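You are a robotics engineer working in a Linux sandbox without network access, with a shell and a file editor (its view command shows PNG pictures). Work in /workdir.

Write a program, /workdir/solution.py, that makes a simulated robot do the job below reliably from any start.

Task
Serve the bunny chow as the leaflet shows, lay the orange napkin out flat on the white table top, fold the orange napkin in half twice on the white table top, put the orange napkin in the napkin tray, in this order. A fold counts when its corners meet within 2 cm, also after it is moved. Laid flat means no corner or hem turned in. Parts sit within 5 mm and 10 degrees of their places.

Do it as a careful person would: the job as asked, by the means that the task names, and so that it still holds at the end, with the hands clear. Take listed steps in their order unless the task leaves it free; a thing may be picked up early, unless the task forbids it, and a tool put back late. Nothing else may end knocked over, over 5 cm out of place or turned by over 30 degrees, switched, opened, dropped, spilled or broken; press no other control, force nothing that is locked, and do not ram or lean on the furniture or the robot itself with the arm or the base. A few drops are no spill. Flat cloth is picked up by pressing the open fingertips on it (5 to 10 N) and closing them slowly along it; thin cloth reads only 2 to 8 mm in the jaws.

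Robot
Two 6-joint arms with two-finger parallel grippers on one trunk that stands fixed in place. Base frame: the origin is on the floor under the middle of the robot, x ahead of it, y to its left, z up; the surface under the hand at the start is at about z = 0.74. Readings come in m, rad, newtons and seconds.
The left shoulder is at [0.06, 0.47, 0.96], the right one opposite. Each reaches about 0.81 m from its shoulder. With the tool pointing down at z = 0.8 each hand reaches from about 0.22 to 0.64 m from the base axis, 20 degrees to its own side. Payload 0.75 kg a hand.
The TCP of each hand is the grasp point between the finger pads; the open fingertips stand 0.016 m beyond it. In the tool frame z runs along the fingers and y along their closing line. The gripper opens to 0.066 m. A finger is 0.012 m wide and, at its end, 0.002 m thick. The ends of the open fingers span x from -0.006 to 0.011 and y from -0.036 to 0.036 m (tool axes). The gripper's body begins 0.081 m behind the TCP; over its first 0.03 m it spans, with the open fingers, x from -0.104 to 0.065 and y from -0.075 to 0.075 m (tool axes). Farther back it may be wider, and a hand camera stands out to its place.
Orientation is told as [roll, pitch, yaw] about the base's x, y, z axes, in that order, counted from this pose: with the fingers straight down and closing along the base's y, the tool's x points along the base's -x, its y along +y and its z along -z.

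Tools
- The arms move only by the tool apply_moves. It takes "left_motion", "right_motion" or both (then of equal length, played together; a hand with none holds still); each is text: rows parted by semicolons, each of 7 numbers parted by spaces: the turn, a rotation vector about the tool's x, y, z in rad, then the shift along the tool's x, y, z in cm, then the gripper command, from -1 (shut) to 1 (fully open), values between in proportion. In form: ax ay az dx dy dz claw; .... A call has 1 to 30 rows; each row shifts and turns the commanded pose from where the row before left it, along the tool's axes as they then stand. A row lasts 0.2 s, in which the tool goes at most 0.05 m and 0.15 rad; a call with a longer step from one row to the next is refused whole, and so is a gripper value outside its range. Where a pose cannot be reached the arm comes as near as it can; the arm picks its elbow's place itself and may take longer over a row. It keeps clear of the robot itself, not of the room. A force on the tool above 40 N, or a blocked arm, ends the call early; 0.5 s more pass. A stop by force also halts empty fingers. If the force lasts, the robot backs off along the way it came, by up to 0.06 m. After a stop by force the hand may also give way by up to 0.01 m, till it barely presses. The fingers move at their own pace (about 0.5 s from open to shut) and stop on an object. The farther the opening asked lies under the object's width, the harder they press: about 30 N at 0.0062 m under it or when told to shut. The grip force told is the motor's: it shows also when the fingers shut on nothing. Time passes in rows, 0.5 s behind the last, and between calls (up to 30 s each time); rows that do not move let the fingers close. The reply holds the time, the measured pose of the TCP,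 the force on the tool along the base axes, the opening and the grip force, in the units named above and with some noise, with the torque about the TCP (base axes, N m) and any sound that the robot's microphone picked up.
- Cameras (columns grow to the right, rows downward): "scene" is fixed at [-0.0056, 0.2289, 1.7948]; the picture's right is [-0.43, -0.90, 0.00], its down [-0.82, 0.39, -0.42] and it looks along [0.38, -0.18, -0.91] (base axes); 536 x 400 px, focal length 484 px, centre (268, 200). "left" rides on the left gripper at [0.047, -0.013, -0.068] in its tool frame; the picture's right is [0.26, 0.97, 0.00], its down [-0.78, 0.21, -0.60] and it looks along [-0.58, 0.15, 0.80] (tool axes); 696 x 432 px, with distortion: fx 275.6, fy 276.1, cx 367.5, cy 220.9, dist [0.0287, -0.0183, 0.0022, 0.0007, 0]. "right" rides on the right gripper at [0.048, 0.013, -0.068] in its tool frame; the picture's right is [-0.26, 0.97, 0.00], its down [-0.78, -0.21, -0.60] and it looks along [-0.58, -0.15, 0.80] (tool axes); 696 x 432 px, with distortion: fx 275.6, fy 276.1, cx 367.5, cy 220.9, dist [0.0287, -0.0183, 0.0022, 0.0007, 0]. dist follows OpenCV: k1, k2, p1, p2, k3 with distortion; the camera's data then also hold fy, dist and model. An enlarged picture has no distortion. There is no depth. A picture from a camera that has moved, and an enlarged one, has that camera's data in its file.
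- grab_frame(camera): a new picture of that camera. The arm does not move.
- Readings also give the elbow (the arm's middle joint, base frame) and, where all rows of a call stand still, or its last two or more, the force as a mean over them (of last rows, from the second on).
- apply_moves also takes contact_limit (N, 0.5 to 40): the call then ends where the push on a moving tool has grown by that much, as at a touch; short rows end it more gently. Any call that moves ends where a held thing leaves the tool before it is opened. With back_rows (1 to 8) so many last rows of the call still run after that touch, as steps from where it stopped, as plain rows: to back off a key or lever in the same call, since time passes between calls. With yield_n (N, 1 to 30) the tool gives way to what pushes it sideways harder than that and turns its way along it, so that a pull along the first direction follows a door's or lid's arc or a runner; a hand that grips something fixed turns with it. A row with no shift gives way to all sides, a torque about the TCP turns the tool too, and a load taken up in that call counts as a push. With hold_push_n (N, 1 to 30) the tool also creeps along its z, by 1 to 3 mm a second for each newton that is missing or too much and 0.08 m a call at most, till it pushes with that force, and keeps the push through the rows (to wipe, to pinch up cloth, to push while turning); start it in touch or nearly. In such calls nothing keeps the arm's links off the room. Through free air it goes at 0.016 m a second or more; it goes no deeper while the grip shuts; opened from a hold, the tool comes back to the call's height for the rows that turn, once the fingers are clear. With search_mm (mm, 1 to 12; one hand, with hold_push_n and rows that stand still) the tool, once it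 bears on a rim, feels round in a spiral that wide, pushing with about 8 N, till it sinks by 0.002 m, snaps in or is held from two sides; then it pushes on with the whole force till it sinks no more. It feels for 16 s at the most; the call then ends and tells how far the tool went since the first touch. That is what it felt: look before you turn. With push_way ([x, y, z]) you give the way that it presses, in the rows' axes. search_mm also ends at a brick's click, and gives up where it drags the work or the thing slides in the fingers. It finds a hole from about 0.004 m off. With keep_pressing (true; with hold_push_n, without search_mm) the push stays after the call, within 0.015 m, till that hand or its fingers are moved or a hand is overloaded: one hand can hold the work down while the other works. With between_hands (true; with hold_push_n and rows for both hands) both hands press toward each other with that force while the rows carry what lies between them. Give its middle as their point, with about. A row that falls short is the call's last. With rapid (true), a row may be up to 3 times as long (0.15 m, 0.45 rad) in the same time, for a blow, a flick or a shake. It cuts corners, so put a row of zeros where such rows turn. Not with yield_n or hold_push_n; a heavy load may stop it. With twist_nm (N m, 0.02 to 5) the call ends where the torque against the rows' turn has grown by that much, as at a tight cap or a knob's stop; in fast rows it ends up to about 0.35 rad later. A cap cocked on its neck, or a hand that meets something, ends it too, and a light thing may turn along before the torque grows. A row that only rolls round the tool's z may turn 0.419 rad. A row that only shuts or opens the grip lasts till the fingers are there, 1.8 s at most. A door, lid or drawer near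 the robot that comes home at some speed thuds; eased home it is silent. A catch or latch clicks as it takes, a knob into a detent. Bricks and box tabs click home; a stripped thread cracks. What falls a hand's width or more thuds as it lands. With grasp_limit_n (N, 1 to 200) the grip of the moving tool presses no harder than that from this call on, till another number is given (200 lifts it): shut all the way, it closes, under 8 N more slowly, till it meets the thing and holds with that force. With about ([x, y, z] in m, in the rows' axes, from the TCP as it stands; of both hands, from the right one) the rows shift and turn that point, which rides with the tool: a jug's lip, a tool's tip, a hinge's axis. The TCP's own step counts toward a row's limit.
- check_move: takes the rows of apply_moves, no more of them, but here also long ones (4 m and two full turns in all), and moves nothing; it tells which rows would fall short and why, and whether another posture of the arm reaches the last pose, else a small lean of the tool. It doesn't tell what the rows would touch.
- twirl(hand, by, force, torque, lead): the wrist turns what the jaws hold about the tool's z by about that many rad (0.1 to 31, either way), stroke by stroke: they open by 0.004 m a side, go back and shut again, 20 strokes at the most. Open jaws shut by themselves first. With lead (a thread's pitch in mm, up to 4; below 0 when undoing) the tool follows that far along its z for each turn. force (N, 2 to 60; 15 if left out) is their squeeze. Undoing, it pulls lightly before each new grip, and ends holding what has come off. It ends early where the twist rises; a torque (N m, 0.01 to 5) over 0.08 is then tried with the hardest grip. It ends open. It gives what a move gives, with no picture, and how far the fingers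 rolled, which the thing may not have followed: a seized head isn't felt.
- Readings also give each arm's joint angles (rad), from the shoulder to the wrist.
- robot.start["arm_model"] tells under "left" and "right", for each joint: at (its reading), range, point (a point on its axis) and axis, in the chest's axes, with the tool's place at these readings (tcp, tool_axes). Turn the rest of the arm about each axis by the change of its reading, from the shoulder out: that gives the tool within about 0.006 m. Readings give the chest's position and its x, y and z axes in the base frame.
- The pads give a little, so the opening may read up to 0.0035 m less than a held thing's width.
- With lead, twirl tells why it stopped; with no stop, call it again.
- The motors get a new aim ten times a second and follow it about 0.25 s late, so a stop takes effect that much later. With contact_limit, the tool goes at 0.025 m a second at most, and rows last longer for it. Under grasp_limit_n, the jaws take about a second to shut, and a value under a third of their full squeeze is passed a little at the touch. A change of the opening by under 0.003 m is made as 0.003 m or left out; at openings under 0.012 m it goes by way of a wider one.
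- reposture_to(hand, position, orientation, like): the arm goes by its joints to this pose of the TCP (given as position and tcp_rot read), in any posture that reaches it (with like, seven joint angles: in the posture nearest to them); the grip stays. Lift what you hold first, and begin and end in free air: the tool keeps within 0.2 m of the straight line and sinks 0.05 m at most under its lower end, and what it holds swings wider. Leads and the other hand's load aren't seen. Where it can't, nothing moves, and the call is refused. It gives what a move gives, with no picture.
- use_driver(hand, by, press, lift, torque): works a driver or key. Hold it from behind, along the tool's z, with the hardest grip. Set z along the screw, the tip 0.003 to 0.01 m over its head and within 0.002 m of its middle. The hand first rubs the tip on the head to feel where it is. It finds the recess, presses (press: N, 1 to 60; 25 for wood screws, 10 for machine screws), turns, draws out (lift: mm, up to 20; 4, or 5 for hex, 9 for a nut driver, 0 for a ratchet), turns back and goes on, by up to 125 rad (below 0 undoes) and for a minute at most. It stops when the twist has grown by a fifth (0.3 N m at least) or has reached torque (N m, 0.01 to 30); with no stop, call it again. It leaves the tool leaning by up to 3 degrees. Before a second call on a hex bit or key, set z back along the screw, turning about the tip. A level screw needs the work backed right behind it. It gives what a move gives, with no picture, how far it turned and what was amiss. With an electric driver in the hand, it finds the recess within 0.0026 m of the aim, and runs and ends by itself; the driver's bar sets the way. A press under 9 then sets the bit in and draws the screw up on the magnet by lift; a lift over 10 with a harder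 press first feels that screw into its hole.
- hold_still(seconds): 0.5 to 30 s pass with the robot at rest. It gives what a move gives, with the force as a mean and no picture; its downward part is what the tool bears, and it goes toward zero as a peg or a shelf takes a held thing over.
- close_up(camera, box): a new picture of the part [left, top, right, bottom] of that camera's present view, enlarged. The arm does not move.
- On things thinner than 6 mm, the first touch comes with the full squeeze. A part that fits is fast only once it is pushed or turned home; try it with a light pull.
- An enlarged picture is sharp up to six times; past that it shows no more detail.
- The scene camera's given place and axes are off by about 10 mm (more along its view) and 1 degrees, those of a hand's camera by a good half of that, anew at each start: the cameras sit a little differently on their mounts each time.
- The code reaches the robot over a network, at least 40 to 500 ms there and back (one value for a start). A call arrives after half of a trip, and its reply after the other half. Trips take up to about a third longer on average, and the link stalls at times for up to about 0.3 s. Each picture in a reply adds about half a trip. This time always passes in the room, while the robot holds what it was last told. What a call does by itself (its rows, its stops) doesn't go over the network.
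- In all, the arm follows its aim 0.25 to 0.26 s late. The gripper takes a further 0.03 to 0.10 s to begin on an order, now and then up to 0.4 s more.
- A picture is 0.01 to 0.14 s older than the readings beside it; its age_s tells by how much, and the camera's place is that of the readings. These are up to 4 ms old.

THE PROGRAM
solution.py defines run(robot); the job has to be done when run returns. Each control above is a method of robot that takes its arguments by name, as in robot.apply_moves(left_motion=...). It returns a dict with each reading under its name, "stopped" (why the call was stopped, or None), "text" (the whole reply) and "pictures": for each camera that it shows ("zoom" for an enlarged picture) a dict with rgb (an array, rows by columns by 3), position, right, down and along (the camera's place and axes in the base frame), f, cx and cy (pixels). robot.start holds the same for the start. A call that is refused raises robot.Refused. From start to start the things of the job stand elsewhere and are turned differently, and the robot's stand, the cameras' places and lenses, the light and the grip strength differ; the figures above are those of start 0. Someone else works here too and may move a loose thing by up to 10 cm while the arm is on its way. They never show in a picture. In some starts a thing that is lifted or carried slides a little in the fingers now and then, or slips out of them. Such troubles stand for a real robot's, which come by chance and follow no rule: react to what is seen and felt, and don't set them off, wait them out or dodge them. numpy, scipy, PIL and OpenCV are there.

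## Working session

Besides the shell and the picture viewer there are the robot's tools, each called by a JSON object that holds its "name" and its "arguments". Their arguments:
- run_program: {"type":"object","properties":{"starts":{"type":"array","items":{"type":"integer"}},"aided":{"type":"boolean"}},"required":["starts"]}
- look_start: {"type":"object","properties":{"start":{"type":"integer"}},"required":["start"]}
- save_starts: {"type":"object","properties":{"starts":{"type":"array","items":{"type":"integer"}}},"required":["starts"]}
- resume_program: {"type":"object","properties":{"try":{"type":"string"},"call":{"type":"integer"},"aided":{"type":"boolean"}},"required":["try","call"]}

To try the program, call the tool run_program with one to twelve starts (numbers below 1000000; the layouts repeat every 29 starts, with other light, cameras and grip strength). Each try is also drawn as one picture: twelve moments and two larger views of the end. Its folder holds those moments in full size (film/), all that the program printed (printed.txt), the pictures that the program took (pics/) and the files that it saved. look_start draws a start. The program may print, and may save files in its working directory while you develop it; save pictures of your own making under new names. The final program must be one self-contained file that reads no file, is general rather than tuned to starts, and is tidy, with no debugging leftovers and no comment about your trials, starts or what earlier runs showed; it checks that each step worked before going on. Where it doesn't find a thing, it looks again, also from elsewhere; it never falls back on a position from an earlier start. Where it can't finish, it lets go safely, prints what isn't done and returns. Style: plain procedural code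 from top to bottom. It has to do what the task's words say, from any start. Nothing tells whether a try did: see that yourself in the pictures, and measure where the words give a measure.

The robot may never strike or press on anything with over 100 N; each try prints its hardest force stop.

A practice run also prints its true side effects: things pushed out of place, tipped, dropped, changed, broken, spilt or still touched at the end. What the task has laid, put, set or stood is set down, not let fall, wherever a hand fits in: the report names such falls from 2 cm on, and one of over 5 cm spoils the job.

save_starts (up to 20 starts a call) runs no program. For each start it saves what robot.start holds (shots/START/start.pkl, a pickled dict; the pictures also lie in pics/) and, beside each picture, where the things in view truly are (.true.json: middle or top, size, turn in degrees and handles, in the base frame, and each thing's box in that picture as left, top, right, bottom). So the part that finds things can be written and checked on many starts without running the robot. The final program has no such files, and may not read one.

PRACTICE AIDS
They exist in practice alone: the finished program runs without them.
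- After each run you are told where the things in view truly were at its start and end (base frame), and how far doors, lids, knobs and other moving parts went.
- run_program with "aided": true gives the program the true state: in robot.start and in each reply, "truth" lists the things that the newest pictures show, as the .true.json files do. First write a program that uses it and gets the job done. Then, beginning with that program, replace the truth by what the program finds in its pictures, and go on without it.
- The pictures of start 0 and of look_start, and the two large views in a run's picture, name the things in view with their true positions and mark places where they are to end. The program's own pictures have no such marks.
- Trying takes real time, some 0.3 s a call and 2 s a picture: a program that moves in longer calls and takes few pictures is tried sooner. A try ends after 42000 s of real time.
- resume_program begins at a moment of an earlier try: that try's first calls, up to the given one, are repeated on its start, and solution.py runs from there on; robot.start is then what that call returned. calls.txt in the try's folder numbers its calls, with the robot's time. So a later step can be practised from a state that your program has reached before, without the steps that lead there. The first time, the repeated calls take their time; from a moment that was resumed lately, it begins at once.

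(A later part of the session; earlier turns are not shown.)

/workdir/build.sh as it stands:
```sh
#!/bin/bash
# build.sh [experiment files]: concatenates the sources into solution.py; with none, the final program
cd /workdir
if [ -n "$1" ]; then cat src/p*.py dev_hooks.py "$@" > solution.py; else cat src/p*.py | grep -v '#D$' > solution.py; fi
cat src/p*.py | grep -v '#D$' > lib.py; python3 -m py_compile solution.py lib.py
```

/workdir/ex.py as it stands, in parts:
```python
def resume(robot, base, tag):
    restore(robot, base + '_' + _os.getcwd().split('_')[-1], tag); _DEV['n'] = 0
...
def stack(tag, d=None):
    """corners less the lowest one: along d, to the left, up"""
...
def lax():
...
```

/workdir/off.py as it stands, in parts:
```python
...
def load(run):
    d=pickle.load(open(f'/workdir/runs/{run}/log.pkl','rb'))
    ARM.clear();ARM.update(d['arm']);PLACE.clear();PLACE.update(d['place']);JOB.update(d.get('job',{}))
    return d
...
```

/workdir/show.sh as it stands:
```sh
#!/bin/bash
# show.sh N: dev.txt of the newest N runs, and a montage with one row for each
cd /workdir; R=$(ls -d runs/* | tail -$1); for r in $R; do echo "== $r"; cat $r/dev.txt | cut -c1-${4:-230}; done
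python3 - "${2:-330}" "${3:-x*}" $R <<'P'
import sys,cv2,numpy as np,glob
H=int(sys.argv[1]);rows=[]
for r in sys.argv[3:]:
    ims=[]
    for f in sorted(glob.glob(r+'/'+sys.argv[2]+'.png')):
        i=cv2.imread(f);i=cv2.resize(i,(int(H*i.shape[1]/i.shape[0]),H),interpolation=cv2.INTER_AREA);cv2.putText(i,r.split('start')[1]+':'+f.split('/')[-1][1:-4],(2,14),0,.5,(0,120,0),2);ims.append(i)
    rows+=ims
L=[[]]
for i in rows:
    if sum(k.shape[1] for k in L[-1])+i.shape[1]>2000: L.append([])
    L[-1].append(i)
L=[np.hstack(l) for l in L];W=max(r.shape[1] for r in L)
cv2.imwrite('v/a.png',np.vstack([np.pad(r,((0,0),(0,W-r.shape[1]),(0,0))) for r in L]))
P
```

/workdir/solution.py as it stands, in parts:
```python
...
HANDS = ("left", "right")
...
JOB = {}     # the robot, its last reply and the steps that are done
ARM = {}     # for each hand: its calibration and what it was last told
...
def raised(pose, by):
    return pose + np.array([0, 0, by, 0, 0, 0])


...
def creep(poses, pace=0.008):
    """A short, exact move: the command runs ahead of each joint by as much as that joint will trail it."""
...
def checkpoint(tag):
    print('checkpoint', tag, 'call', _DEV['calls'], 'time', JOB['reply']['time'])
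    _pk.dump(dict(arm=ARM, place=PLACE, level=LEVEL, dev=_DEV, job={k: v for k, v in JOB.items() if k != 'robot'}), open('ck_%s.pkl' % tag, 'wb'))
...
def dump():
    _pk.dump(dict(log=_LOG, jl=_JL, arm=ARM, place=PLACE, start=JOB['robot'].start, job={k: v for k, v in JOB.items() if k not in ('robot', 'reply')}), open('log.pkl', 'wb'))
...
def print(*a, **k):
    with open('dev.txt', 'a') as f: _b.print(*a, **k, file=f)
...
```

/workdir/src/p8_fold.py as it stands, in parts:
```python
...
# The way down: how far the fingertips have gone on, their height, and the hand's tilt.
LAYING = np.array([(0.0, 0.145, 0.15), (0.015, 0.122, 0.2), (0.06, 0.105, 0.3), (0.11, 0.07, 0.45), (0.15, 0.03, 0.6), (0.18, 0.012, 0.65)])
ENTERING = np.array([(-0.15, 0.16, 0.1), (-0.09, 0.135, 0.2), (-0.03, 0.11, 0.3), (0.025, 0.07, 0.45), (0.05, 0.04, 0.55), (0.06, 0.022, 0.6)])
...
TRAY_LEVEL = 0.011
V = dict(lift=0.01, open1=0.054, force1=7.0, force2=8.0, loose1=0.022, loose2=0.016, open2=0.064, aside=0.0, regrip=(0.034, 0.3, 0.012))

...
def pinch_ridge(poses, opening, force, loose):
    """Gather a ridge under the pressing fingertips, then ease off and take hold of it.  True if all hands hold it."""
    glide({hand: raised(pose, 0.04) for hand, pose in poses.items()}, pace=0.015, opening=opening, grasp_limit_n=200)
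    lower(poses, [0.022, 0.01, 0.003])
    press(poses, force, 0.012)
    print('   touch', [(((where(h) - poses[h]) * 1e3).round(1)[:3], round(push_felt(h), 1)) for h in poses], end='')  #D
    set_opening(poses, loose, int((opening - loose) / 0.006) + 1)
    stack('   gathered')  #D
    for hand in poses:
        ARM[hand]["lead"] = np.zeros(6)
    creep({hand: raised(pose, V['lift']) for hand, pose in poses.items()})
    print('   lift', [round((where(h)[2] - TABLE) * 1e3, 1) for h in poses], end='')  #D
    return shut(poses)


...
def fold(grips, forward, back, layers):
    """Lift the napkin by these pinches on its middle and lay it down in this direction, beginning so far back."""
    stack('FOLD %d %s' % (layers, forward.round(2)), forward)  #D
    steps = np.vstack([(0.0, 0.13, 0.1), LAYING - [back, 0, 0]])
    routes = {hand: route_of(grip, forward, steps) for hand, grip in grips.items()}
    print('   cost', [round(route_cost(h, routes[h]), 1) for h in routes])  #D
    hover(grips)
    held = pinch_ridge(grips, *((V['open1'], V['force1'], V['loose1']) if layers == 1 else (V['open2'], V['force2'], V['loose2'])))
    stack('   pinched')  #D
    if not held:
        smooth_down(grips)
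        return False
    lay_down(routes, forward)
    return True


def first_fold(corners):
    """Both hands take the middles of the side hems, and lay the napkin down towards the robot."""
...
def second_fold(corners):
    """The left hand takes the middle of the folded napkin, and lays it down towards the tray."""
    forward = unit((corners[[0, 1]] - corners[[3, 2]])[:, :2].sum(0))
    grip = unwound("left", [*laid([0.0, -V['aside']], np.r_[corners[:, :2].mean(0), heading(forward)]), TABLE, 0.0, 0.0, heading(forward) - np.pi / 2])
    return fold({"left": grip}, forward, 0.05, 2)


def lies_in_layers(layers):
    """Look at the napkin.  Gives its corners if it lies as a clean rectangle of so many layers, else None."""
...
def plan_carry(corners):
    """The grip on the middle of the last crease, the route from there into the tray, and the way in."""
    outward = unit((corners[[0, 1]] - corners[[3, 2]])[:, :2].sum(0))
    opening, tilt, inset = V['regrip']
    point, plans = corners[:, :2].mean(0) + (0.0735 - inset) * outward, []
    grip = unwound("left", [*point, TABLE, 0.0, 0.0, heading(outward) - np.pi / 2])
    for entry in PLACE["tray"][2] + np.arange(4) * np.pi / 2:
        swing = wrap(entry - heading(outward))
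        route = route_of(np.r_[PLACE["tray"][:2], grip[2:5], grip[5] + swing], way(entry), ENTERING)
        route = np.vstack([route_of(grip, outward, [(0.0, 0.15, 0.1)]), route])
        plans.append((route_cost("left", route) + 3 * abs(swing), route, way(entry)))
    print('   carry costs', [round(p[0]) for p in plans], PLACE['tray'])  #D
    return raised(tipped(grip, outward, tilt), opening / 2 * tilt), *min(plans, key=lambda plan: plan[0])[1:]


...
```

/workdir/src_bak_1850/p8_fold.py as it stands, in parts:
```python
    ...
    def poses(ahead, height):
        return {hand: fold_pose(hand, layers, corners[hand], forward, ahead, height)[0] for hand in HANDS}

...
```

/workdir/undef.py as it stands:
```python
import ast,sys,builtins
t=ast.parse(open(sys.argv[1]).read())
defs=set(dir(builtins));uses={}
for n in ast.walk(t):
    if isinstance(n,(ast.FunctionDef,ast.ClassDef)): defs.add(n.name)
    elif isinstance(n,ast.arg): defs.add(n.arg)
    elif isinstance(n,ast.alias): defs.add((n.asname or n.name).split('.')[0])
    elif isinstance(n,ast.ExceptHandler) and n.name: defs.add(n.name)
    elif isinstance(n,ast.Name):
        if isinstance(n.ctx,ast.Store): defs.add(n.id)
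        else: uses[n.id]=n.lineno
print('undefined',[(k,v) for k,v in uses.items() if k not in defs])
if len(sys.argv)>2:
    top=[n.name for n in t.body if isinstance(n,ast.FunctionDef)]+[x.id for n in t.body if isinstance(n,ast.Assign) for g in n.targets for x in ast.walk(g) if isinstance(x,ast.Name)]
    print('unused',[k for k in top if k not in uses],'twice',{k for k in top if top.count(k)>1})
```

{"name": "resume_program", "arguments": {"try": "111_start14", "call": 325, "aided": true}}

```text
start 14: the program ran to its end; ended at 549 s after 32 calls; force stops 0; side effects: none; picture: runs/116_start14/film.png
truly, at the start (base frame, m): serving board middle [0.342, -0.11, 0.748], turned -89.0 degrees; curry-filled loaf middle [0.513, -0.287, 0.77], turned -31.0 degrees; bread plug middle [0.606, -0.083, 0.752], turned 174.0 degrees; sambal spoon middle [0.574, 0.01, 0.746], turned -164.0 degrees; carrot sambal dish middle [0.433, -0.435, 0.756], turned -149.0 degrees; chutney dish middle [0.612, -0.211, 0.756], turned -106.0 degrees; raita dish middle [0.633, -0.367, 0.756], turned -51.0 degrees; orange napkin middle [0.487, 0.172, 0.758], its own corners [[0.466, 0.178, 0.74], [0.434, 0.091, 0.757], [0.5, 0.05, 0.741], [0.572, 0.255, 0.741]], 31% lying open; white table top top [0.556, 0.04, 0.74], turned -90.0 degrees; tray top [0.516, 0.475, 0.745], turned -113.0 degrees
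truly, at the end (base frame, m): serving board middle [0.362, -0.278, 0.748], turned -85.0 degrees; curry-filled loaf middle [0.355, -0.216, 0.779], turned 95.0 degrees; bread plug middle [0.355, -0.215, 0.812], turned -85.0 degrees; sambal spoon middle [0.311, -0.321, 0.755], turned -83.0 degrees; carrot sambal dish middle [0.413, -0.285, 0.765], turned 125.0 degrees; chutney dish middle [0.418, -0.349, 0.765], turned -126.0 degrees; raita dish middle [0.361, -0.322, 0.765], turned -51.0 degrees; orange napkin middle [0.399, 0.028, 0.742], its own corners [[0.465, 0.174, 0.741], [0.436, -0.111, 0.741], [0.457, -0.122, 0.748], [0.47, 0.175, 0.742]], 48% lying open; white table top top [0.556, 0.04, 0.74], turned -90.0 degrees; tray top [0.516, 0.475, 0.745], turned -113.0 degrees
```

{"name": "resume_program", "arguments": {"try": "111_start14", "call": 325, "aided": true}}

```text
start 14: the program ran to its end; ended at 545 s after 28 calls; force stops 0; side effects: none; picture: runs/117_start14/film.png
truly, at the start (base frame, m): serving board middle [0.342, -0.11, 0.748], turned -89.0 degrees; curry-filled loaf middle [0.513, -0.287, 0.77], turned -31.0 degrees; bread plug middle [0.606, -0.083, 0.752], turned 174.0 degrees; sambal spoon middle [0.574, 0.01, 0.746], turned -164.0 degrees; carrot sambal dish middle [0.433, -0.435, 0.756], turned -149.0 degrees; chutney dish middle [0.612, -0.211, 0.756], turned -106.0 degrees; raita dish middle [0.633, -0.367, 0.756], turned -51.0 degrees; orange napkin middle [0.487, 0.172, 0.758], its own corners [[0.466, 0.178, 0.74], [0.434, 0.091, 0.757], [0.5, 0.05, 0.741], [0.572, 0.255, 0.741]], 31% lying open; white table top top [0.556, 0.04, 0.74], turned -90.0 degrees; tray top [0.516, 0.475, 0.745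], turned -113.0 degrees
truly, at the end (base frame, m): serving board middle [0.362, -0.278, 0.748], turned -85.0 degrees; curry-filled loaf middle [0.355, -0.216, 0.779], turned 95.0 degrees; bread plug middle [0.355, -0.215, 0.812], turned -85.0 degrees; sambal spoon middle [0.311, -0.321, 0.755], turned -83.0 degrees; carrot sambal dish middle [0.413, -0.285, 0.765], turned 125.0 degrees; chutney dish middle [0.418, -0.349, 0.765], turned -126.0 degrees; raita dish middle [0.361, -0.322, 0.765], turned -51.0 degrees; orange napkin middle [0.404, 0.035, 0.742], its own corners [[0.437, 0.183, 0.741], [0.449, -0.11, 0.741], [0.474, -0.114, 0.741], [0.468, 0.183, 0.741]], 50% lying open; white table top top [0.556, 0.04, 0.74], turned -90.0 degrees; tray top [0.516, 0.475, 0.745], turned -113.0 degrees
```

```bash
cd /workdir && ./show.sh 2 330
```

```text
== runs/116_start14
FOLD 1 [-1.   -0.01] 2>1: -286,-2,0 3>0: -292,-5,0 | z 1 top 8 
   cost [np.float64(0.0), np.float64(0.0)]
   touch [(array([ 1.9, -1.2,  2.7]), 7.1), (array([1. , 0.1, 2.7]), 7.1)]   gathered 2>1: -256,1,0 3>0: -261,-1,0 | z 1 top 17 
   lift [np.float64(6.7), np.float64(3.3)] gap [0.0018, 0.0025]
   pinched 2>1: -211,0,0 3>0: -264,-2,0 | z 1 top 26 
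   hang 2>1: -20,14,-1 3>0: -1,-3,0 | z 20 top 147 
   mid 2>1: -7,1,0 3>0: 8,-9,-4 | z 1 top 99 
   low 2>1: -22,12,5 3>0: -5,-1,1 | z 1 top 23 
      z [10, 11] [0.0018, 0.0025]
   off 2>1: -21,11,7 3>0: -5,-1,1 | z 1 top 18 
L2 share 0.461 [0.86 0.82 0.   0.55] [-28.  -1. -10.   2.] 465,174,1 436,-111,1 457,-122,8 470,175,2 open 0.48 top 18 d01,12,23,30,02,13 [286, 25, 297, 5, 296, 288]
checkpoint f1 call 357 time 548.5
== runs/117_start14
FOLD 1 [-1.   -0.01] 2>1: -286,-2,0 3>0: -292,-5,0 | z 1 top 8 
   cost [np.float64(0.0), np.float64(0.0)]
   touch [(array([ 1. , -0.1,  2.8]), 6.7), (array([1.6, 0.5, 2.8]), 8.0)]   gathered 2>1: -257,-3,0 3>0: -260,-5,0 | z 1 top 24 
   lift [np.float64(4.5), np.float64(3.0)] gap [0.0018, 0.0018]
   pinched 2>1: -257,1,0 3>0: -263,-2,0 | z 1 top 17 
   hang 2>1: -29,5,3 3>0: -29,0,-1 | z 2 top 148 
   mid 2>1: -20,2,0 3>0: -16,1,0 | z 1 top 100 
   low 2>1: -25,3,0 3>0: -30,-1,0 | z 1 top 22 
      z [11, 11] [0.0018, 0.0018]
   off 2>1: -25,4,0 3>0: -31,0,0 | z 1 top 9 
L2 share 0.470 [0.74 0.8  0.82 0.54] [-9. -1. -4.  0.] 437,183,1 449,-110,1 474,-114,1 468,183,1 open 0.5 top 9 d01,12,23,30,02,13 [293, 25, 297, 31, 299, 294]
checkpoint f1 call 353 time 545.1
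```

View /workdir/v/a.png

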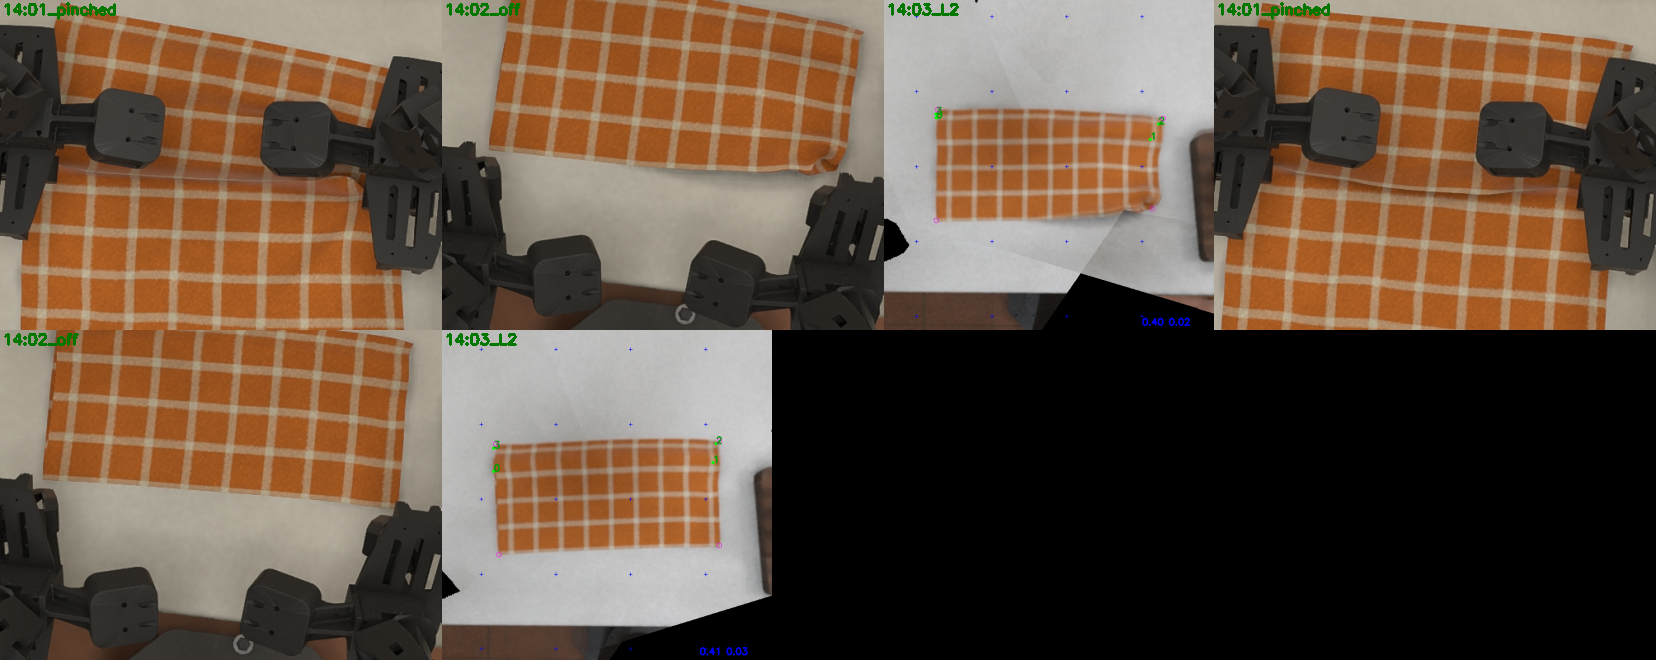

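```bash
cd /workdir && python3 - <<'P'
s=open('src/p8_fold.py').read()
s=s.replace("open1=0.054","open1=0.048").replace("loose1=0.022,","loose1=0.013,").replace("loose2=0.016, open2=0.064","loose2=0.013, open2=0.052")
s=s.replace("[(0.0, 0.13, 0.1), LAYING","[(0.0, 0.162, 0.1), LAYING").replace("(0.0, 0.145, 0.15), (0.015, 0.122, 0.2), (0.06, 0.105, 0.3), (0.11, 0.07, 0.45)","(0.0, 0.162, 0.15), (0.015, 0.135, 0.2), (0.06, 0.115, 0.3), (0.11, 0.075, 0.45)").replace("(0.0, 0.15, 0.1)]","(0.0, 0.165, 0.1)]")
s=s.replace('''    for hand in poses:
        ARM[hand]["lead"] = np.zeros(6)
    creep({hand: raised(pose, V['lift']) for hand, pose in poses.items()})
''','''    creep({hand: raised(pose, V['lift']) for hand, pose in poses.items()})
''').replace("lift=0.01","lift=0.008")
open('src/p8_fold.py','w').write(s)
P
cat > e40.py <<'E'
lax()
def run(robot):
    resume(robot,'111','flat')
    try:
        first_fold(JOB['Q']);JOB['Q']=lies_in_layers(2);checkpoint('f1')
        second_fold(JOB['Q']);lies_in_layers(4);checkpoint('f2')
    finally: dump()
E
./build.sh ex.py e40.py && python3 undef.py solution.py
```

```text
undefined []
```

{"name": "resume_program", "arguments": {"try": "111_start14", "call": 325, "aided": true}}

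```text
start 14: the program ran to its end; ended at 596 s after 52 calls; force stops 0; side effects: none; picture: runs/118_start14/film.png
truly, at the start (base frame, m): serving board middle [0.342, -0.11, 0.748], turned -89.0 degrees; curry-filled loaf middle [0.513, -0.287, 0.77], turned -31.0 degrees; bread plug middle [0.606, -0.083, 0.752], turned 174.0 degrees; sambal spoon middle [0.574, 0.01, 0.746], turned -164.0 degrees; carrot sambal dish middle [0.433, -0.435, 0.756], turned -149.0 degrees; chutney dish middle [0.612, -0.211, 0.756], turned -106.0 degrees; raita dish middle [0.633, -0.367, 0.756], turned -51.0 degrees; orange napkin middle [0.487, 0.172, 0.758], its own corners [[0.466, 0.178, 0.74], [0.434, 0.091, 0.757], [0.5, 0.05, 0.741], [0.572, 0.255, 0.741]], 31% lying open; white table top top [0.556, 0.04, 0.74], turned -90.0 degrees; tray top [0.516, 0.475, 0.745], turned -113.0 degrees
truly, at the end (base frame, m): serving board middle [0.362, -0.278, 0.748], turned -85.0 degrees; curry-filled loaf middle [0.355, -0.216, 0.779], turned 95.0 degrees; bread plug middle [0.355, -0.215, 0.812], turned -85.0 degrees; sambal spoon middle [0.311, -0.321, 0.755], turned -83.0 degrees; carrot sambal dish middle [0.413, -0.285, 0.765], turned 125.0 degrees; chutney dish middle [0.418, -0.349, 0.765], turned -126.0 degrees; raita dish middle [0.361, -0.322, 0.765], turned -51.0 degrees; orange napkin middle [0.378, 0.093, 0.75], its own corners [[0.416, -0.001, 0.741], [0.378, 0.004, 0.744], [0.438, 0.007, 0.741], [0.391, 0.041, 0.741]], 26% lying open; white table top top [0.556, 0.04, 0.74], turned -90.0 degrees; tray top [0.516, 0.475, 0.745], turned -113.0 degrees; leaflet middle [0.765, -0.085, 0.873], turned -92.0 degrees
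```

```bash
cd /workdir && ./show.sh 1 400
```

```text
== runs/118_start14
FOLD 1 [-1.   -0.01] 2>1: -286,-2,0 3>0: -292,-5,0 | z 1 top 8 
   cost [np.float64(0.0), np.float64(0.0)]
   touch [(array([ 1.7, -1.7,  2.8]), 6.2), (array([ 0.5, -0.1,  2.8]), 6.3)]   gathered 2>1: -247,1,0 3>0: -255,0,0 | z 1 top 18 
   lift [np.float64(3.9), np.float64(2.8)] gap [0.002, 0.0027]
   pinched 2>1: -225,11,0 3>0: -244,9,0 | z 1 top 19 
   hang 2>1: -23,21,5 3>0: -3,9,-14 | z 33 top 167 
   mid 2>1: -16,10,-1 3>0: -27,9,0 | z 2 top 112 
   low 2>1: -7,10,0 3>0: -18,6,0 | z 1 top 23 
      z [11, 11] [0.002, 0.0027]
   off 2>1: -7,9,0 3>0: -18,8,0 | z 1 top 21 
L2 share 0.460 [0.53 0.88 0.42 0.67] [-21.  -0. -12.  -1.] 453,174,1 442,-122,1 449,-131,1 471,166,1 open 0.49 top 21 d01,12,23,30,02,13 [296, 11, 298, 20, 305, 289]
checkpoint f1 call 354 time 553.8
FOLD 2 [0.05 1.  ] 0>3: 7,18,0 1>3: -289,14,0 2>3: -298,7,0 | z 1 top 21 max 305
   cost [np.float64(200.0)]
   touch [(array([ 2.4, -2.9,  2.4]), 8.6)]   gathered 0>3: 7,19,0 1>3: -267,25,1 2>3: -261,14,0 | z 1 top 35 max 274
   lift [np.float64(2.3)] gap [0.0022]
   pinched 0>3: 14,17,0 1>3: -262,22,1 2>3: -258,8,0 | z 1 top 34 max 277
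   hang 0>3: -10,1,-13 1>3: -54,17,-12 2>3: -67,-27,-5 | z 14 top 170 max 72
   mid 0>3: -10,-2,0 1>3: -26,27,0 2>3: -74,-18,0 | z 1 top 112 max 76
   low 0>3: -38,-27,0 1>3: -36,10,3 2>3: -31,-47,2 | z 1 top 48 max 57
      z [11] [0.002]
   off 0>3: -41,-27,0 1>3: -38,11,3 2>3: -32,-49,0 | z 1 top 47 max 60
L4 share 0.248 [0.9  0.46 0.88 0.53] [-27.  -3.   1.   3.] 416,-1,1 378,4,4 438,7,1 391,41,1 open 0.26 top 47 d01,12,23,30,02,13 [38, 60, 58, 49, 23, 39]
checkpoint f2 call 377 time 596.0
```

```bash
cd /workdir && sed -n '328,345p' runs/118_start14/calls.txt | cut -c1-260; echo; sed -n '334,345p' runs/116_start14/calls.txt | cut -c1-200; ./show.sh 1 400 >/dev/null
```

```text
328 497.6 s apply_moves
329 498.6 s apply_moves
330 499.6 s apply_moves
331 500.4 s apply_moves
332 501.4 s apply_moves
333 502.4 s apply_moves
334 506.1 s apply_moves
335 507.6 s apply_moves
336 513.3 s apply_moves
337 514.1 s apply_moves
338 514.9 s apply_moves
339 515.7 s apply_moves
340 519.5 s apply_moves
341 521.5 s apply_moves
342 525.1 s apply_moves
343 531.5 s apply_moves
344 533.5 s apply_moves
345 539.4 s apply_moves

334 505.9 s apply_moves
335 507.5 s apply_moves
336 513.1 s apply_moves
337 513.9 s apply_moves
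338 514.8 s apply_moves
339 515.6 s apply_moves
340 515.7 s grab_frame
341 515.8 s close_up
342 519.6 s apply_moves
343 521.4 s apply_moves
344 524.8 s apply_moves
345 526.7 s apply_moves
```

View /workdir/v/a.png

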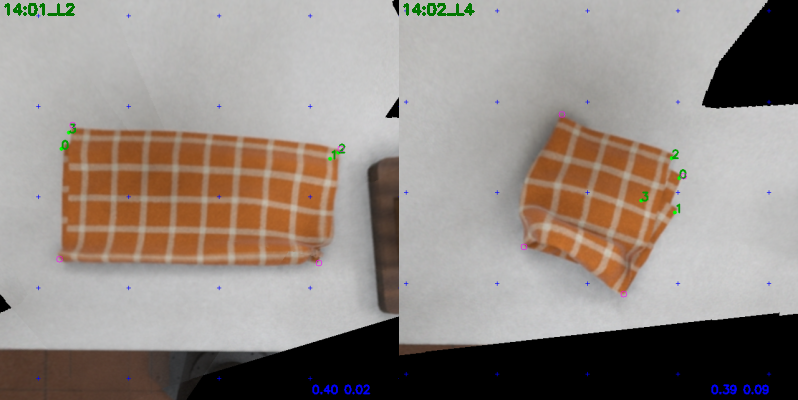

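```bash
cd /workdir && python3 - <<'P'
import pickle,numpy as np
np.set_printoptions(precision=4,suppress=True,linewidth=170)
d=pickle.load(open('runs/118_start14/log.pkl','rb'))
for e in d['jl']:
    if 333<=e['call']<=340: print(e['call'],e['hand'],len(e['cmd']),e['ok'],e['o'],e['gap'],e['F'],(e['cmd'][-1]-e['c0']).round(4))
P
cat > e40.py <<'E'
_sh=set_opening
def set_opening(h,o,*a,**k):
    r=_sh(h,o,*a,**k);R=JOB['reply']
    print('  open',o,R['time'],[(R[x+'_finger_gap'],R[x+'_grasp_force']) for x in HANDS],{k:v for k,v in R.items() if not k.startswith(('left_','right_','chest')) and k not in('text','pictures','truth','time')});stack('     ')
    return r
def lay_down(r,f): pass
def run(robot):
    resume(robot,'111','flat')
    try: first_fold(JOB['Q'])
    finally: dump()
E
./build.sh ex.py e40.py && python3 undef.py solution.py
```

```text
333 left 2 True {} 0.0478 [-4.4, 2.6, 9.0] [ 0.      0.0046  0.     -0.      0.      0.    ]
333 right 2 True {} 0.0478 [-10.0, -8.8, 9.8] [ 0.      0.0021 -0.     -0.      0.     -0.    ]
334 left 6 True {} 0.0112 [-2.7, 2.0, 7.8] [ 0. -0.  0. -0.  0.  0.]
334 right 6 True {} 0.0107 [-0.5, -0.6, 6.8] [ 0. -0.  0.  0. -0.  0.]
335 left 1 True {} 0.014 [10.6, -6.5, -5.3] [ 0.0013 -0.044   0.0156 -0.0004  0.0129  0.0011]
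335 right 1 True {} 0.0107 [11.7, 10.4, -5.1] [ 0.003  -0.0351  0.0108 -0.007   0.0155  0.0044]
336 left 1 True {} 0.002 [8.1, -4.8, -0.4] [ 0.  0. -0. -0.  0.  0.]
336 right 1 True {} 0.0027 [6.0, 6.4, 1.5] [ 0.  0. -0. -0.  0.  0.]
337 left 1 True {} 0.002 [7.1, -5.5, 0.7] [ 0.  0. -0. -0.  0.  0.]
337 right 1 True {} 0.0027 [6.5, 6.1, 0.4] [ 0.  0. -0. -0.  0.  0.]
338 left 1 True {} 0.002 [6.8, -5.3, 0.2] [ 0.  0. -0. -0.  0.  0.]
338 right 1 True {} 0.0027 [7.0, 5.1, 0.3] [ 0.  0. -0. -0.  0.  0.]
339 left 1 True {} 0.002 [6.6, -5.3, -0.4] [ 0.  0. -0. -0.  0.  0.]
339 right 1 True {} 0.0027 [5.7, 4.6, -0.1] [ 0.  0. -0. -0.  0.  0.]
340 left 16 True {} 0.0018 [-11.9, 7.1, -0.9] [ 0.0506 -0.0904 -0.3472  0.1225  0.3347 -0.0541]
340 right 16 True {} 0.0027 [-16.3, -13.3, -3.2] [-0.0508 -0.0292 -0.4378 -0.1102  0.3656  0.0339]
undefined []
```

{"name": "resume_program", "arguments": {"try": "111_start14", "call": 325, "aided": true}}

```text
start 14: the program ran to its end; ended at 508 s after 11 calls; force stops 0; side effects: bc napkin is still touched; picture: runs/119_start14/film.png
truly, at the start (base frame, m): serving board middle [0.342, -0.11, 0.748], turned -89.0 degrees; curry-filled loaf middle [0.513, -0.287, 0.77], turned -31.0 degrees; bread plug middle [0.606, -0.083, 0.752], turned 174.0 degrees; sambal spoon middle [0.574, 0.01, 0.746], turned -164.0 degrees; carrot sambal dish middle [0.433, -0.435, 0.756], turned -149.0 degrees; chutney dish middle [0.612, -0.211, 0.756], turned -106.0 degrees; raita dish middle [0.633, -0.367, 0.756], turned -51.0 degrees; orange napkin middle [0.487, 0.172, 0.758], its own corners [[0.466, 0.178, 0.74], [0.434, 0.091, 0.757], [0.5, 0.05, 0.741], [0.572, 0.255, 0.741]], 31% lying open; white table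 top top [0.556, 0.04, 0.74], turned -90.0 degrees; tray top [0.516, 0.475, 0.745], turned -113.0 degrees
truly, at the end (base frame, m): serving board middle [0.362, -0.278, 0.748], turned -85.0 degrees; curry-filled loaf middle [0.355, -0.216, 0.779], turned 95.0 degrees; bread plug middle [0.355, -0.215, 0.812], turned -85.0 degrees; sambal spoon middle [0.311, -0.321, 0.755], turned -83.0 degrees; carrot sambal dish middle [0.413, -0.285, 0.765], turned 125.0 degrees; chutney dish middle [0.418, -0.349, 0.765], turned -126.0 degrees; orange napkin middle [0.442, 0.034, 0.742], its own corners [[0.308, 0.177, 0.741], [0.315, -0.116, 0.741], [0.573, -0.112, 0.741], [0.57, 0.183, 0.741]], 90% lying open; white table top top [0.556, 0.04, 0.74], turned -90.0 degrees; tray top [0.516, 0.475, 0.745], turned -113.0 degrees; leaflet middle [0.765, -0.085, 0.873], turned -92.0 degrees; napkin tray middle [0.516, 0.475, 0.754], turned -113.0 degrees
```

```bash
cd /workdir && cat runs/119_start14/dev.txt | cut -c1-400
```

```text
FOLD 1 [-1.   -0.01] 2>1: -286,-2,0 3>0: -292,-5,0 | z 1 top 8 
   cost [np.float64(0.0), np.float64(0.0)]
   touch [(array([ 0.3, -0.1,  2.7]), 8.5), (array([ 1. , -0.5,  2.9]), 6.1)]  open 0.013 505.5 [(0.0138, 0.0), (0.0125, 2.0)] {'stopped': None, "left joints allow a turn about the tool's z of": [1.92, -4.014], "right joints allow a turn about the tool's z of": [4.014, -2.094]}
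      2>1: -256,1,0 3>0: -261,0,0 | z 1 top 25 
   gathered 2>1: -256,1,0 3>0: -261,0,0 | z 1 top 25 
   lift [np.float64(4.6), np.float64(3.3)]  open 0.0 507.9 [(0.0018, 33.2), (0.0018, 33.5)] {'stopped': None, "left joints allow a turn about the tool's z of": [1.92, -4.014], "right joints allow a turn about the tool's z of": [4.014, -2.094]}
      2>1: -258,0,0 3>0: -262,-2,0 | z 1 top 24 
 gap [0.0018, 0.0018]
   pinched 2>1: -258,0,0 3>0: -262,-2,0 | z 1 top 24 
```

```bash
cd /workdir && python3 - <<'P'
import pickle,numpy as np,glob
for r in sorted(glob.glob('runs/11[1-8]_start*')):
    try: d=pickle.load(open(r+'/log.pkl','rb'))
    except Exception as e: continue
    T={int(l.split()[0]):float(l.split()[1]) for l in open(r+'/calls.txt') if l[0].isdigit()}
    out=[];last={}
    for e in d['jl']:
        if len(e['cmd'])==1 and e['gap']<.012 and np.abs(e['cmd'][-1]-e['c0']).max()<1e-3 and e['call']>200:
            out.append('%d%s:%.1fs %.0f>%.1f'%(e['call'],e['hand'][0],T[e['call']]-T[e['call']-1],last.get(e['hand'],0)*1e3,e['gap']*1e3))
        last[e['hand']]=e['gap']
    print(r[5:],' | '.join(out)[:520])
P
```

```text
111_start1 222r:1.6s 24>10.9 | 223r:1.1s 11>10.9 | 285l:5.9s 13>2.1 | 285r:5.9s 13>4.2 | 286l:1.2s 2>2.1 | 286r:1.2s 4>4.2 | 287l:1.1s 2>2.1 | 287r:1.1s 4>4.2 | 288l:1.1s 2>2.1 | 288r:1.1s 4>4.2 | 367l:1.5s 12>2.1 | 367r:1.5s 13>2.1 | 455l:5.9s 11>2.4 | 455r:5.9s 14>2.8 | 456l:1.1s 2>2.4 | 456r:1.1s 3>2.8 | 457l:1.2s 2>2.4 | 457r:1.2s 3>2.8 | 458l:1.1s 2>2.4 | 458r:1.1s 3>2.8 | 532l:1.5s 18>2.4
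111_start10 220r:1.6s 25>10.5 | 221r:1.0s 10>10.5 | 234r:2.1s 24>10.2 | 235r:0.9s 10>10.2 | 248r:1.8s 24>10.5 | 249r:0.9s 10>10.5 | 275r:1.8s 24>10.5 | 276r:1.0s 10>10.5 | 363l:5.8s 12>2.4 | 363r:5.8s 12>3.9 | 364l:0.9s 2>2.4 | 364r:0.9s 4>3.9 | 365l:1.0s 2>2.4 | 365r:1.0s 4>3.9 | 366l:0.9s 2>2.4 | 366r:0.9s 4>3.9 | 426l:5.8s 36>2.0 | 426r:5.8s 37>2.0 | 427l:0.9s 2>2.0 | 427r:0.9s 2>2.0 | 428l:1.0s 2>2.0 | 428r:1.0s 2>2.0 | 429l:0.9s 2>2.0 | 429r:0.9s 2>2.0 | 520l:5.8s 20>3.7 | 520r:5.8s 17>2.7 | 521l:1.0s 4>3.7 | 521r:1.0s 3>
111_start11 261l:5.6s 11>3.1 | 261r:5.6s 11>2.2 | 262l:0.7s 3>3.1 | 262r:0.7s 2>2.2 | 263l:0.8s 3>3.1 | 263r:0.8s 2>2.2 | 264l:0.8s 3>3.1 | 264r:0.8s 2>2.2 | 346l:5.5s 11>2.4 | 346r:5.5s 11>2.0 | 347l:0.8s 2>2.4 | 347r:0.8s 2>2.0 | 348l:0.7s 2>2.4 | 348r:0.7s 2>2.0 | 349l:0.8s 2>2.4 | 349r:0.8s 2>2.0 | 439l:5.6s 30>2.6 | 439r:5.6s 31>9.0 | 440l:0.7s 3>2.6 | 440r:0.7s 9>9.0 | 441l:0.8s 3>2.6 | 441r:0.8s 9>9.0 | 442l:0.7s 3>2.6 | 442r:0.7s 9>9.0 | 511l:5.6s 11>3.7 | 512l:0.7s 4>3.7 | 513l:0.8s 4>3.7 | 514l:0.7s 4>3.7
111_start12 258l:5.7s 13>4.3 | 258r:5.7s 12>3.1 | 259l:0.8s 4>4.3 | 259r:0.8s 3>3.1 | 260l:0.7s 4>4.3 | 260r:0.7s 3>3.1 | 261l:0.8s 4>4.3 | 261r:0.8s 3>3.1 | 321l:5.6s 13>2.2 | 321r:5.6s 13>5.3 | 322l:0.8s 2>2.2 | 322r:0.8s 5>5.3 | 323l:0.8s 2>2.2 | 323r:0.8s 5>5.3 | 324l:0.7s 2>2.2 | 324r:0.7s 5>5.3 | 424l:5.6s 13>4.9 | 424r:5.6s 11>3.2 | 425l:0.8s 5>4.9 | 425r:0.8s 3>3.2 | 426l:0.8s 5>4.9 | 426r:0.8s 3>3.2 | 427l:0.7s 5>4.9 | 427r:0.7s 3>3.2 | 503l:5.6s 18>3.1 | 504l:0.8s 3>3.1 | 505l:0.8s 3>3.1 | 506l:0.8s 3>3.1
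111_start13 216r:1.2s 24>10.8 | 217r:0.8s 11>10.8 | 282l:1.0s 13>1.6 | 282r:1.0s 13>2.1 | 346l:5.7s 5>1.8 | 346r:5.7s 12>4.1 | 347l:0.8s 2>1.8 | 347r:0.8s 4>4.1 | 348l:0.8s 2>1.8 | 348r:0.8s 4>4.1 | 349l:0.8s 2>1.8 | 349r:0.8s 4>4.1 | 444l:5.6s 25>3.1 | 444r:5.6s 23>1.6 | 445l:0.8s 3>3.1 | 445r:0.8s 2>1.6 | 446l:0.8s 3>3.1 | 446r:0.8s 2>1.6 | 447l:0.8s 3>3.1 | 447r:0.8s 2>1.6 | 529l:1.4s 25>2.9
111_start14 201r:0.8s 10>9.7 | 275l:5.6s 14>1.8 | 275r:5.6s 14>2.5 | 276l:0.8s 2>1.8 | 276r:0.8s 2>2.5 | 277l:0.8s 2>1.8 | 277r:0.8s 2>2.5 | 278l:0.8s 2>1.8 | 278r:0.8s 2>2.5 | 338l:5.6s 13>5.0 | 338r:5.6s 12>8.8 | 339l:0.8s 5>5.0 | 339r:0.8s 9>8.8 | 340l:0.8s 5>5.0 | 340r:0.8s 9>8.8 | 341l:0.8s 5>5.0 | 341r:0.8s 9>8.8 | 439l:1.5s 12>8.8 | 439r:1.5s 12>8.5 | 514l:1.4s 26>2.0
111_start15 221r:1.6s 26>10.8 | 222r:0.9s 11>10.8 | 304l:5.8s 12>3.5 | 304r:5.8s 11>2.7 | 305l:0.9s 4>3.5 | 305r:0.9s 3>2.7 | 306l:1.0s 4>3.5 | 306r:1.0s 3>2.7 | 307l:0.9s 4>3.5 | 307r:0.9s 3>2.7 | 411l:5.8s 14>6.2 | 411r:5.8s 11>2.4 | 412l:0.9s 6>6.2 | 412r:0.9s 2>2.4 | 413l:0.9s 6>6.2 | 413r:0.9s 2>2.4 | 414l:1.0s 6>6.2 | 414r:1.0s 2>2.4 | 523l:5.8s 13>0.0 | 523r:5.8s 12>6.2 | 524l:0.9s 0>0.0 | 524r:0.9s 6>6.2 | 525l:0.9s 0>0.0 | 525r:0.9s 6>6.2 | 526l:0.9s 0>0.0 | 526r:0.9s 6>6.2 | 559l:1.3s 13>1.6 | 559r:1.3s 13>1.9 | 594l
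111_start16 312l:5.7s 13>4.5 | 312r:5.7s 12>3.4 | 313l:0.8s 4>4.5 | 313r:0.8s 3>3.4 | 314l:0.9s 4>4.5 | 314r:0.9s 3>3.4 | 315l:0.9s 4>4.5 | 315r:0.9s 3>3.4 | 401l:5.7s 12>2.8 | 401r:5.7s 11>4.5 | 402l:0.8s 3>2.8 | 402r:0.8s 4>4.5 | 403l:0.9s 3>2.8 | 403r:0.9s 4>4.5 | 404l:0.9s 3>2.8 | 404r:0.9s 4>4.2 | 493l:5.7s 32>4.2 | 493r:5.7s 22>2.5 | 494l:0.9s 4>4.2 | 494r:0.9s 2>2.5 | 495l:0.9s 4>4.2 | 495r:0.9s 2>2.5 | 496l:0.9s 4>4.2 | 496r:0.9s 2>2.5 | 574l:1.1s 37>2.5
111_start17 201l:0.8s 10>10.0 | 223l:1.2s 10>9.4 | 227l:0.8s 10>9.4 | 243r:1.6s 24>10.5 | 244r:0.9s 10>10.5 | 343l:5.6s 12>3.1 | 343r:5.6s 12>2.3 | 344l:1.0s 3>3.1 | 344r:1.0s 2>2.3 | 345l:0.8s 3>3.1 | 345r:0.8s 2>2.3 | 346l:0.8s 3>3.1 | 346r:0.8s 2>2.3 | 405l:5.6s 12>2.0 | 405r:5.6s 14>2.2 | 406l:0.8s 2>2.0 | 406r:0.8s 2>2.2 | 407l:0.9s 2>2.0 | 407r:0.9s 2>2.2 | 408l:0.8s 2>2.0 | 408r:0.8s 2>2.2 | 498l:5.7s 13>4.9 | 498r:5.7s 13>6.9 | 499l:0.8s 5>4.9 | 499r:0.8s 7>6.9 | 500l:0.8s 5>4.9 | 500r:0.8s 7>6.9 | 501l:0.9s 5>4.9 | 50
111_start2 202r:1.6s 25>10.9 | 203r:1.2s 11>10.9 | 255l:6.0s 12>1.7 | 255r:6.0s 11>5.0 | 256l:1.2s 2>1.7 | 256r:1.2s 5>5.0 | 257l:1.2s 2>1.7 | 257r:1.2s 5>5.0 | 258l:1.1s 2>1.7 | 258r:1.1s 5>5.0 | 319l:1.6s 13>2.0 | 319r:1.6s 11>2.0 | 410l:6.0s 25>6.3 | 410r:6.0s 25>2.0 | 411l:1.2s 6>6.3 | 411r:1.2s 2>2.0 | 412l:1.2s 6>5.9 | 412r:1.2s 2>2.0 | 413l:1.2s 6>5.9 | 413r:1.2s 2>2.0 | 485l:1.2s 14>2.3
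111_start3 213r:1.3s 24>10.8 | 214r:0.8s 11>10.8 | 287l:5.5s 14>5.0 | 287r:5.5s 12>2.3 | 288l:0.8s 5>5.0 | 288r:0.8s 2>2.3 | 289l:0.7s 5>5.0 | 289r:0.7s 2>2.3 | 290l:0.8s 5>5.0 | 290r:0.8s 2>2.3 | 560l:5.5s 12>4.3 | 560r:5.5s 12>2.9 | 561l:0.8s 4>4.3 | 561r:0.8s 3>2.9 | 562l:0.7s 4>4.3 | 562r:0.7s 3>2.9 | 563l:0.8s 4>4.3 | 563r:0.8s 3>2.9
111_start7 217r:1.7s 24>9.8 | 218r:1.1s 10>9.8 | 252r:1.7s 24>10.9 | 253r:1.1s 11>10.9 | 360l:5.9s 11>3.8 | 360r:5.9s 12>2.6 | 361l:1.1s 4>3.8 | 361r:1.1s 3>2.6 | 362l:1.1s 4>3.8 | 362r:1.1s 3>2.6 | 363l:1.1s 4>3.8 | 363r:1.1s 3>2.6 | 418l:1.4s 14>2.2 | 418r:1.4s 13>9.0 | 419l:1.1s 2>2.2 | 419r:1.1s 9>9.0 | 420l:1.1s 2>2.2 | 420r:1.1s 9>8.8 | 421l:1.1s 2>2.2 | 421r:1.1s 9>8.8 | 513l:5.9s 12>3.4 | 513r:5.9s 11>3.2 | 514l:1.1s 3>3.4 | 514r:1.1s 3>3.2 | 515l:1.2s 3>3.4 | 515r:1.2s 3>3.2 | 516l:1.1s 3>3.4 | 516r:1.1s 3>3.2 | 589l
112_start14 339l:5.6s 18>2.7 | 339r:5.6s 18>2.5 | 340l:0.8s 3>2.7 | 340r:0.8s 2>2.5 | 341l:0.8s 3>2.7 | 341r:0.8s 2>2.5 | 342l:0.8s 3>2.7 | 342r:0.8s 2>2.5 | 368l:0.8s 14>2.2
113_start14 337l:5.7s 21>3.0 | 337r:5.7s 18>2.5 | 338l:0.8s 3>3.0 | 338r:0.8s 2>2.5 | 339l:0.8s 3>3.0 | 339r:0.8s 2>2.5 | 340l:0.8s 3>3.0 | 340r:0.8s 2>2.5 | 363l:1.2s 14>2.2 | 383l:1.2s 13>2.2
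114_start14 
115_start14 336l:5.7s 19>2.5 | 336r:5.7s 20>2.7 | 337l:0.8s 2>2.5 | 337r:0.8s 3>2.7 | 338l:0.8s 2>2.5 | 338r:0.8s 3>2.7 | 339l:0.8s 2>2.5 | 339r:0.8s 3>2.7
116_start14 336l:5.6s 23>1.8 | 336r:5.6s 22>2.5 | 337l:0.8s 2>1.8 | 337r:0.8s 2>2.5 | 338l:0.9s 2>1.8 | 338r:0.9s 2>2.5 | 339l:0.8s 2>1.8 | 339r:0.8s 2>2.5
117_start14 335l:1.1s 12>1.8 | 335r:1.1s 14>1.8
118_start14 336l:5.7s 14>2.0 | 336r:5.7s 11>2.7 | 337l:0.8s 2>2.0 | 337r:0.8s 3>2.7 | 338l:0.8s 2>2.0 | 338r:0.8s 3>2.7 | 339l:0.8s 2>2.0 | 339r:0.8s 3>2.7 | 365l:5.6s 11>2.2 | 366l:0.9s 2>2.2 | 367l:0.8s 2>2.2 | 368l:0.8s 2>2.2
```

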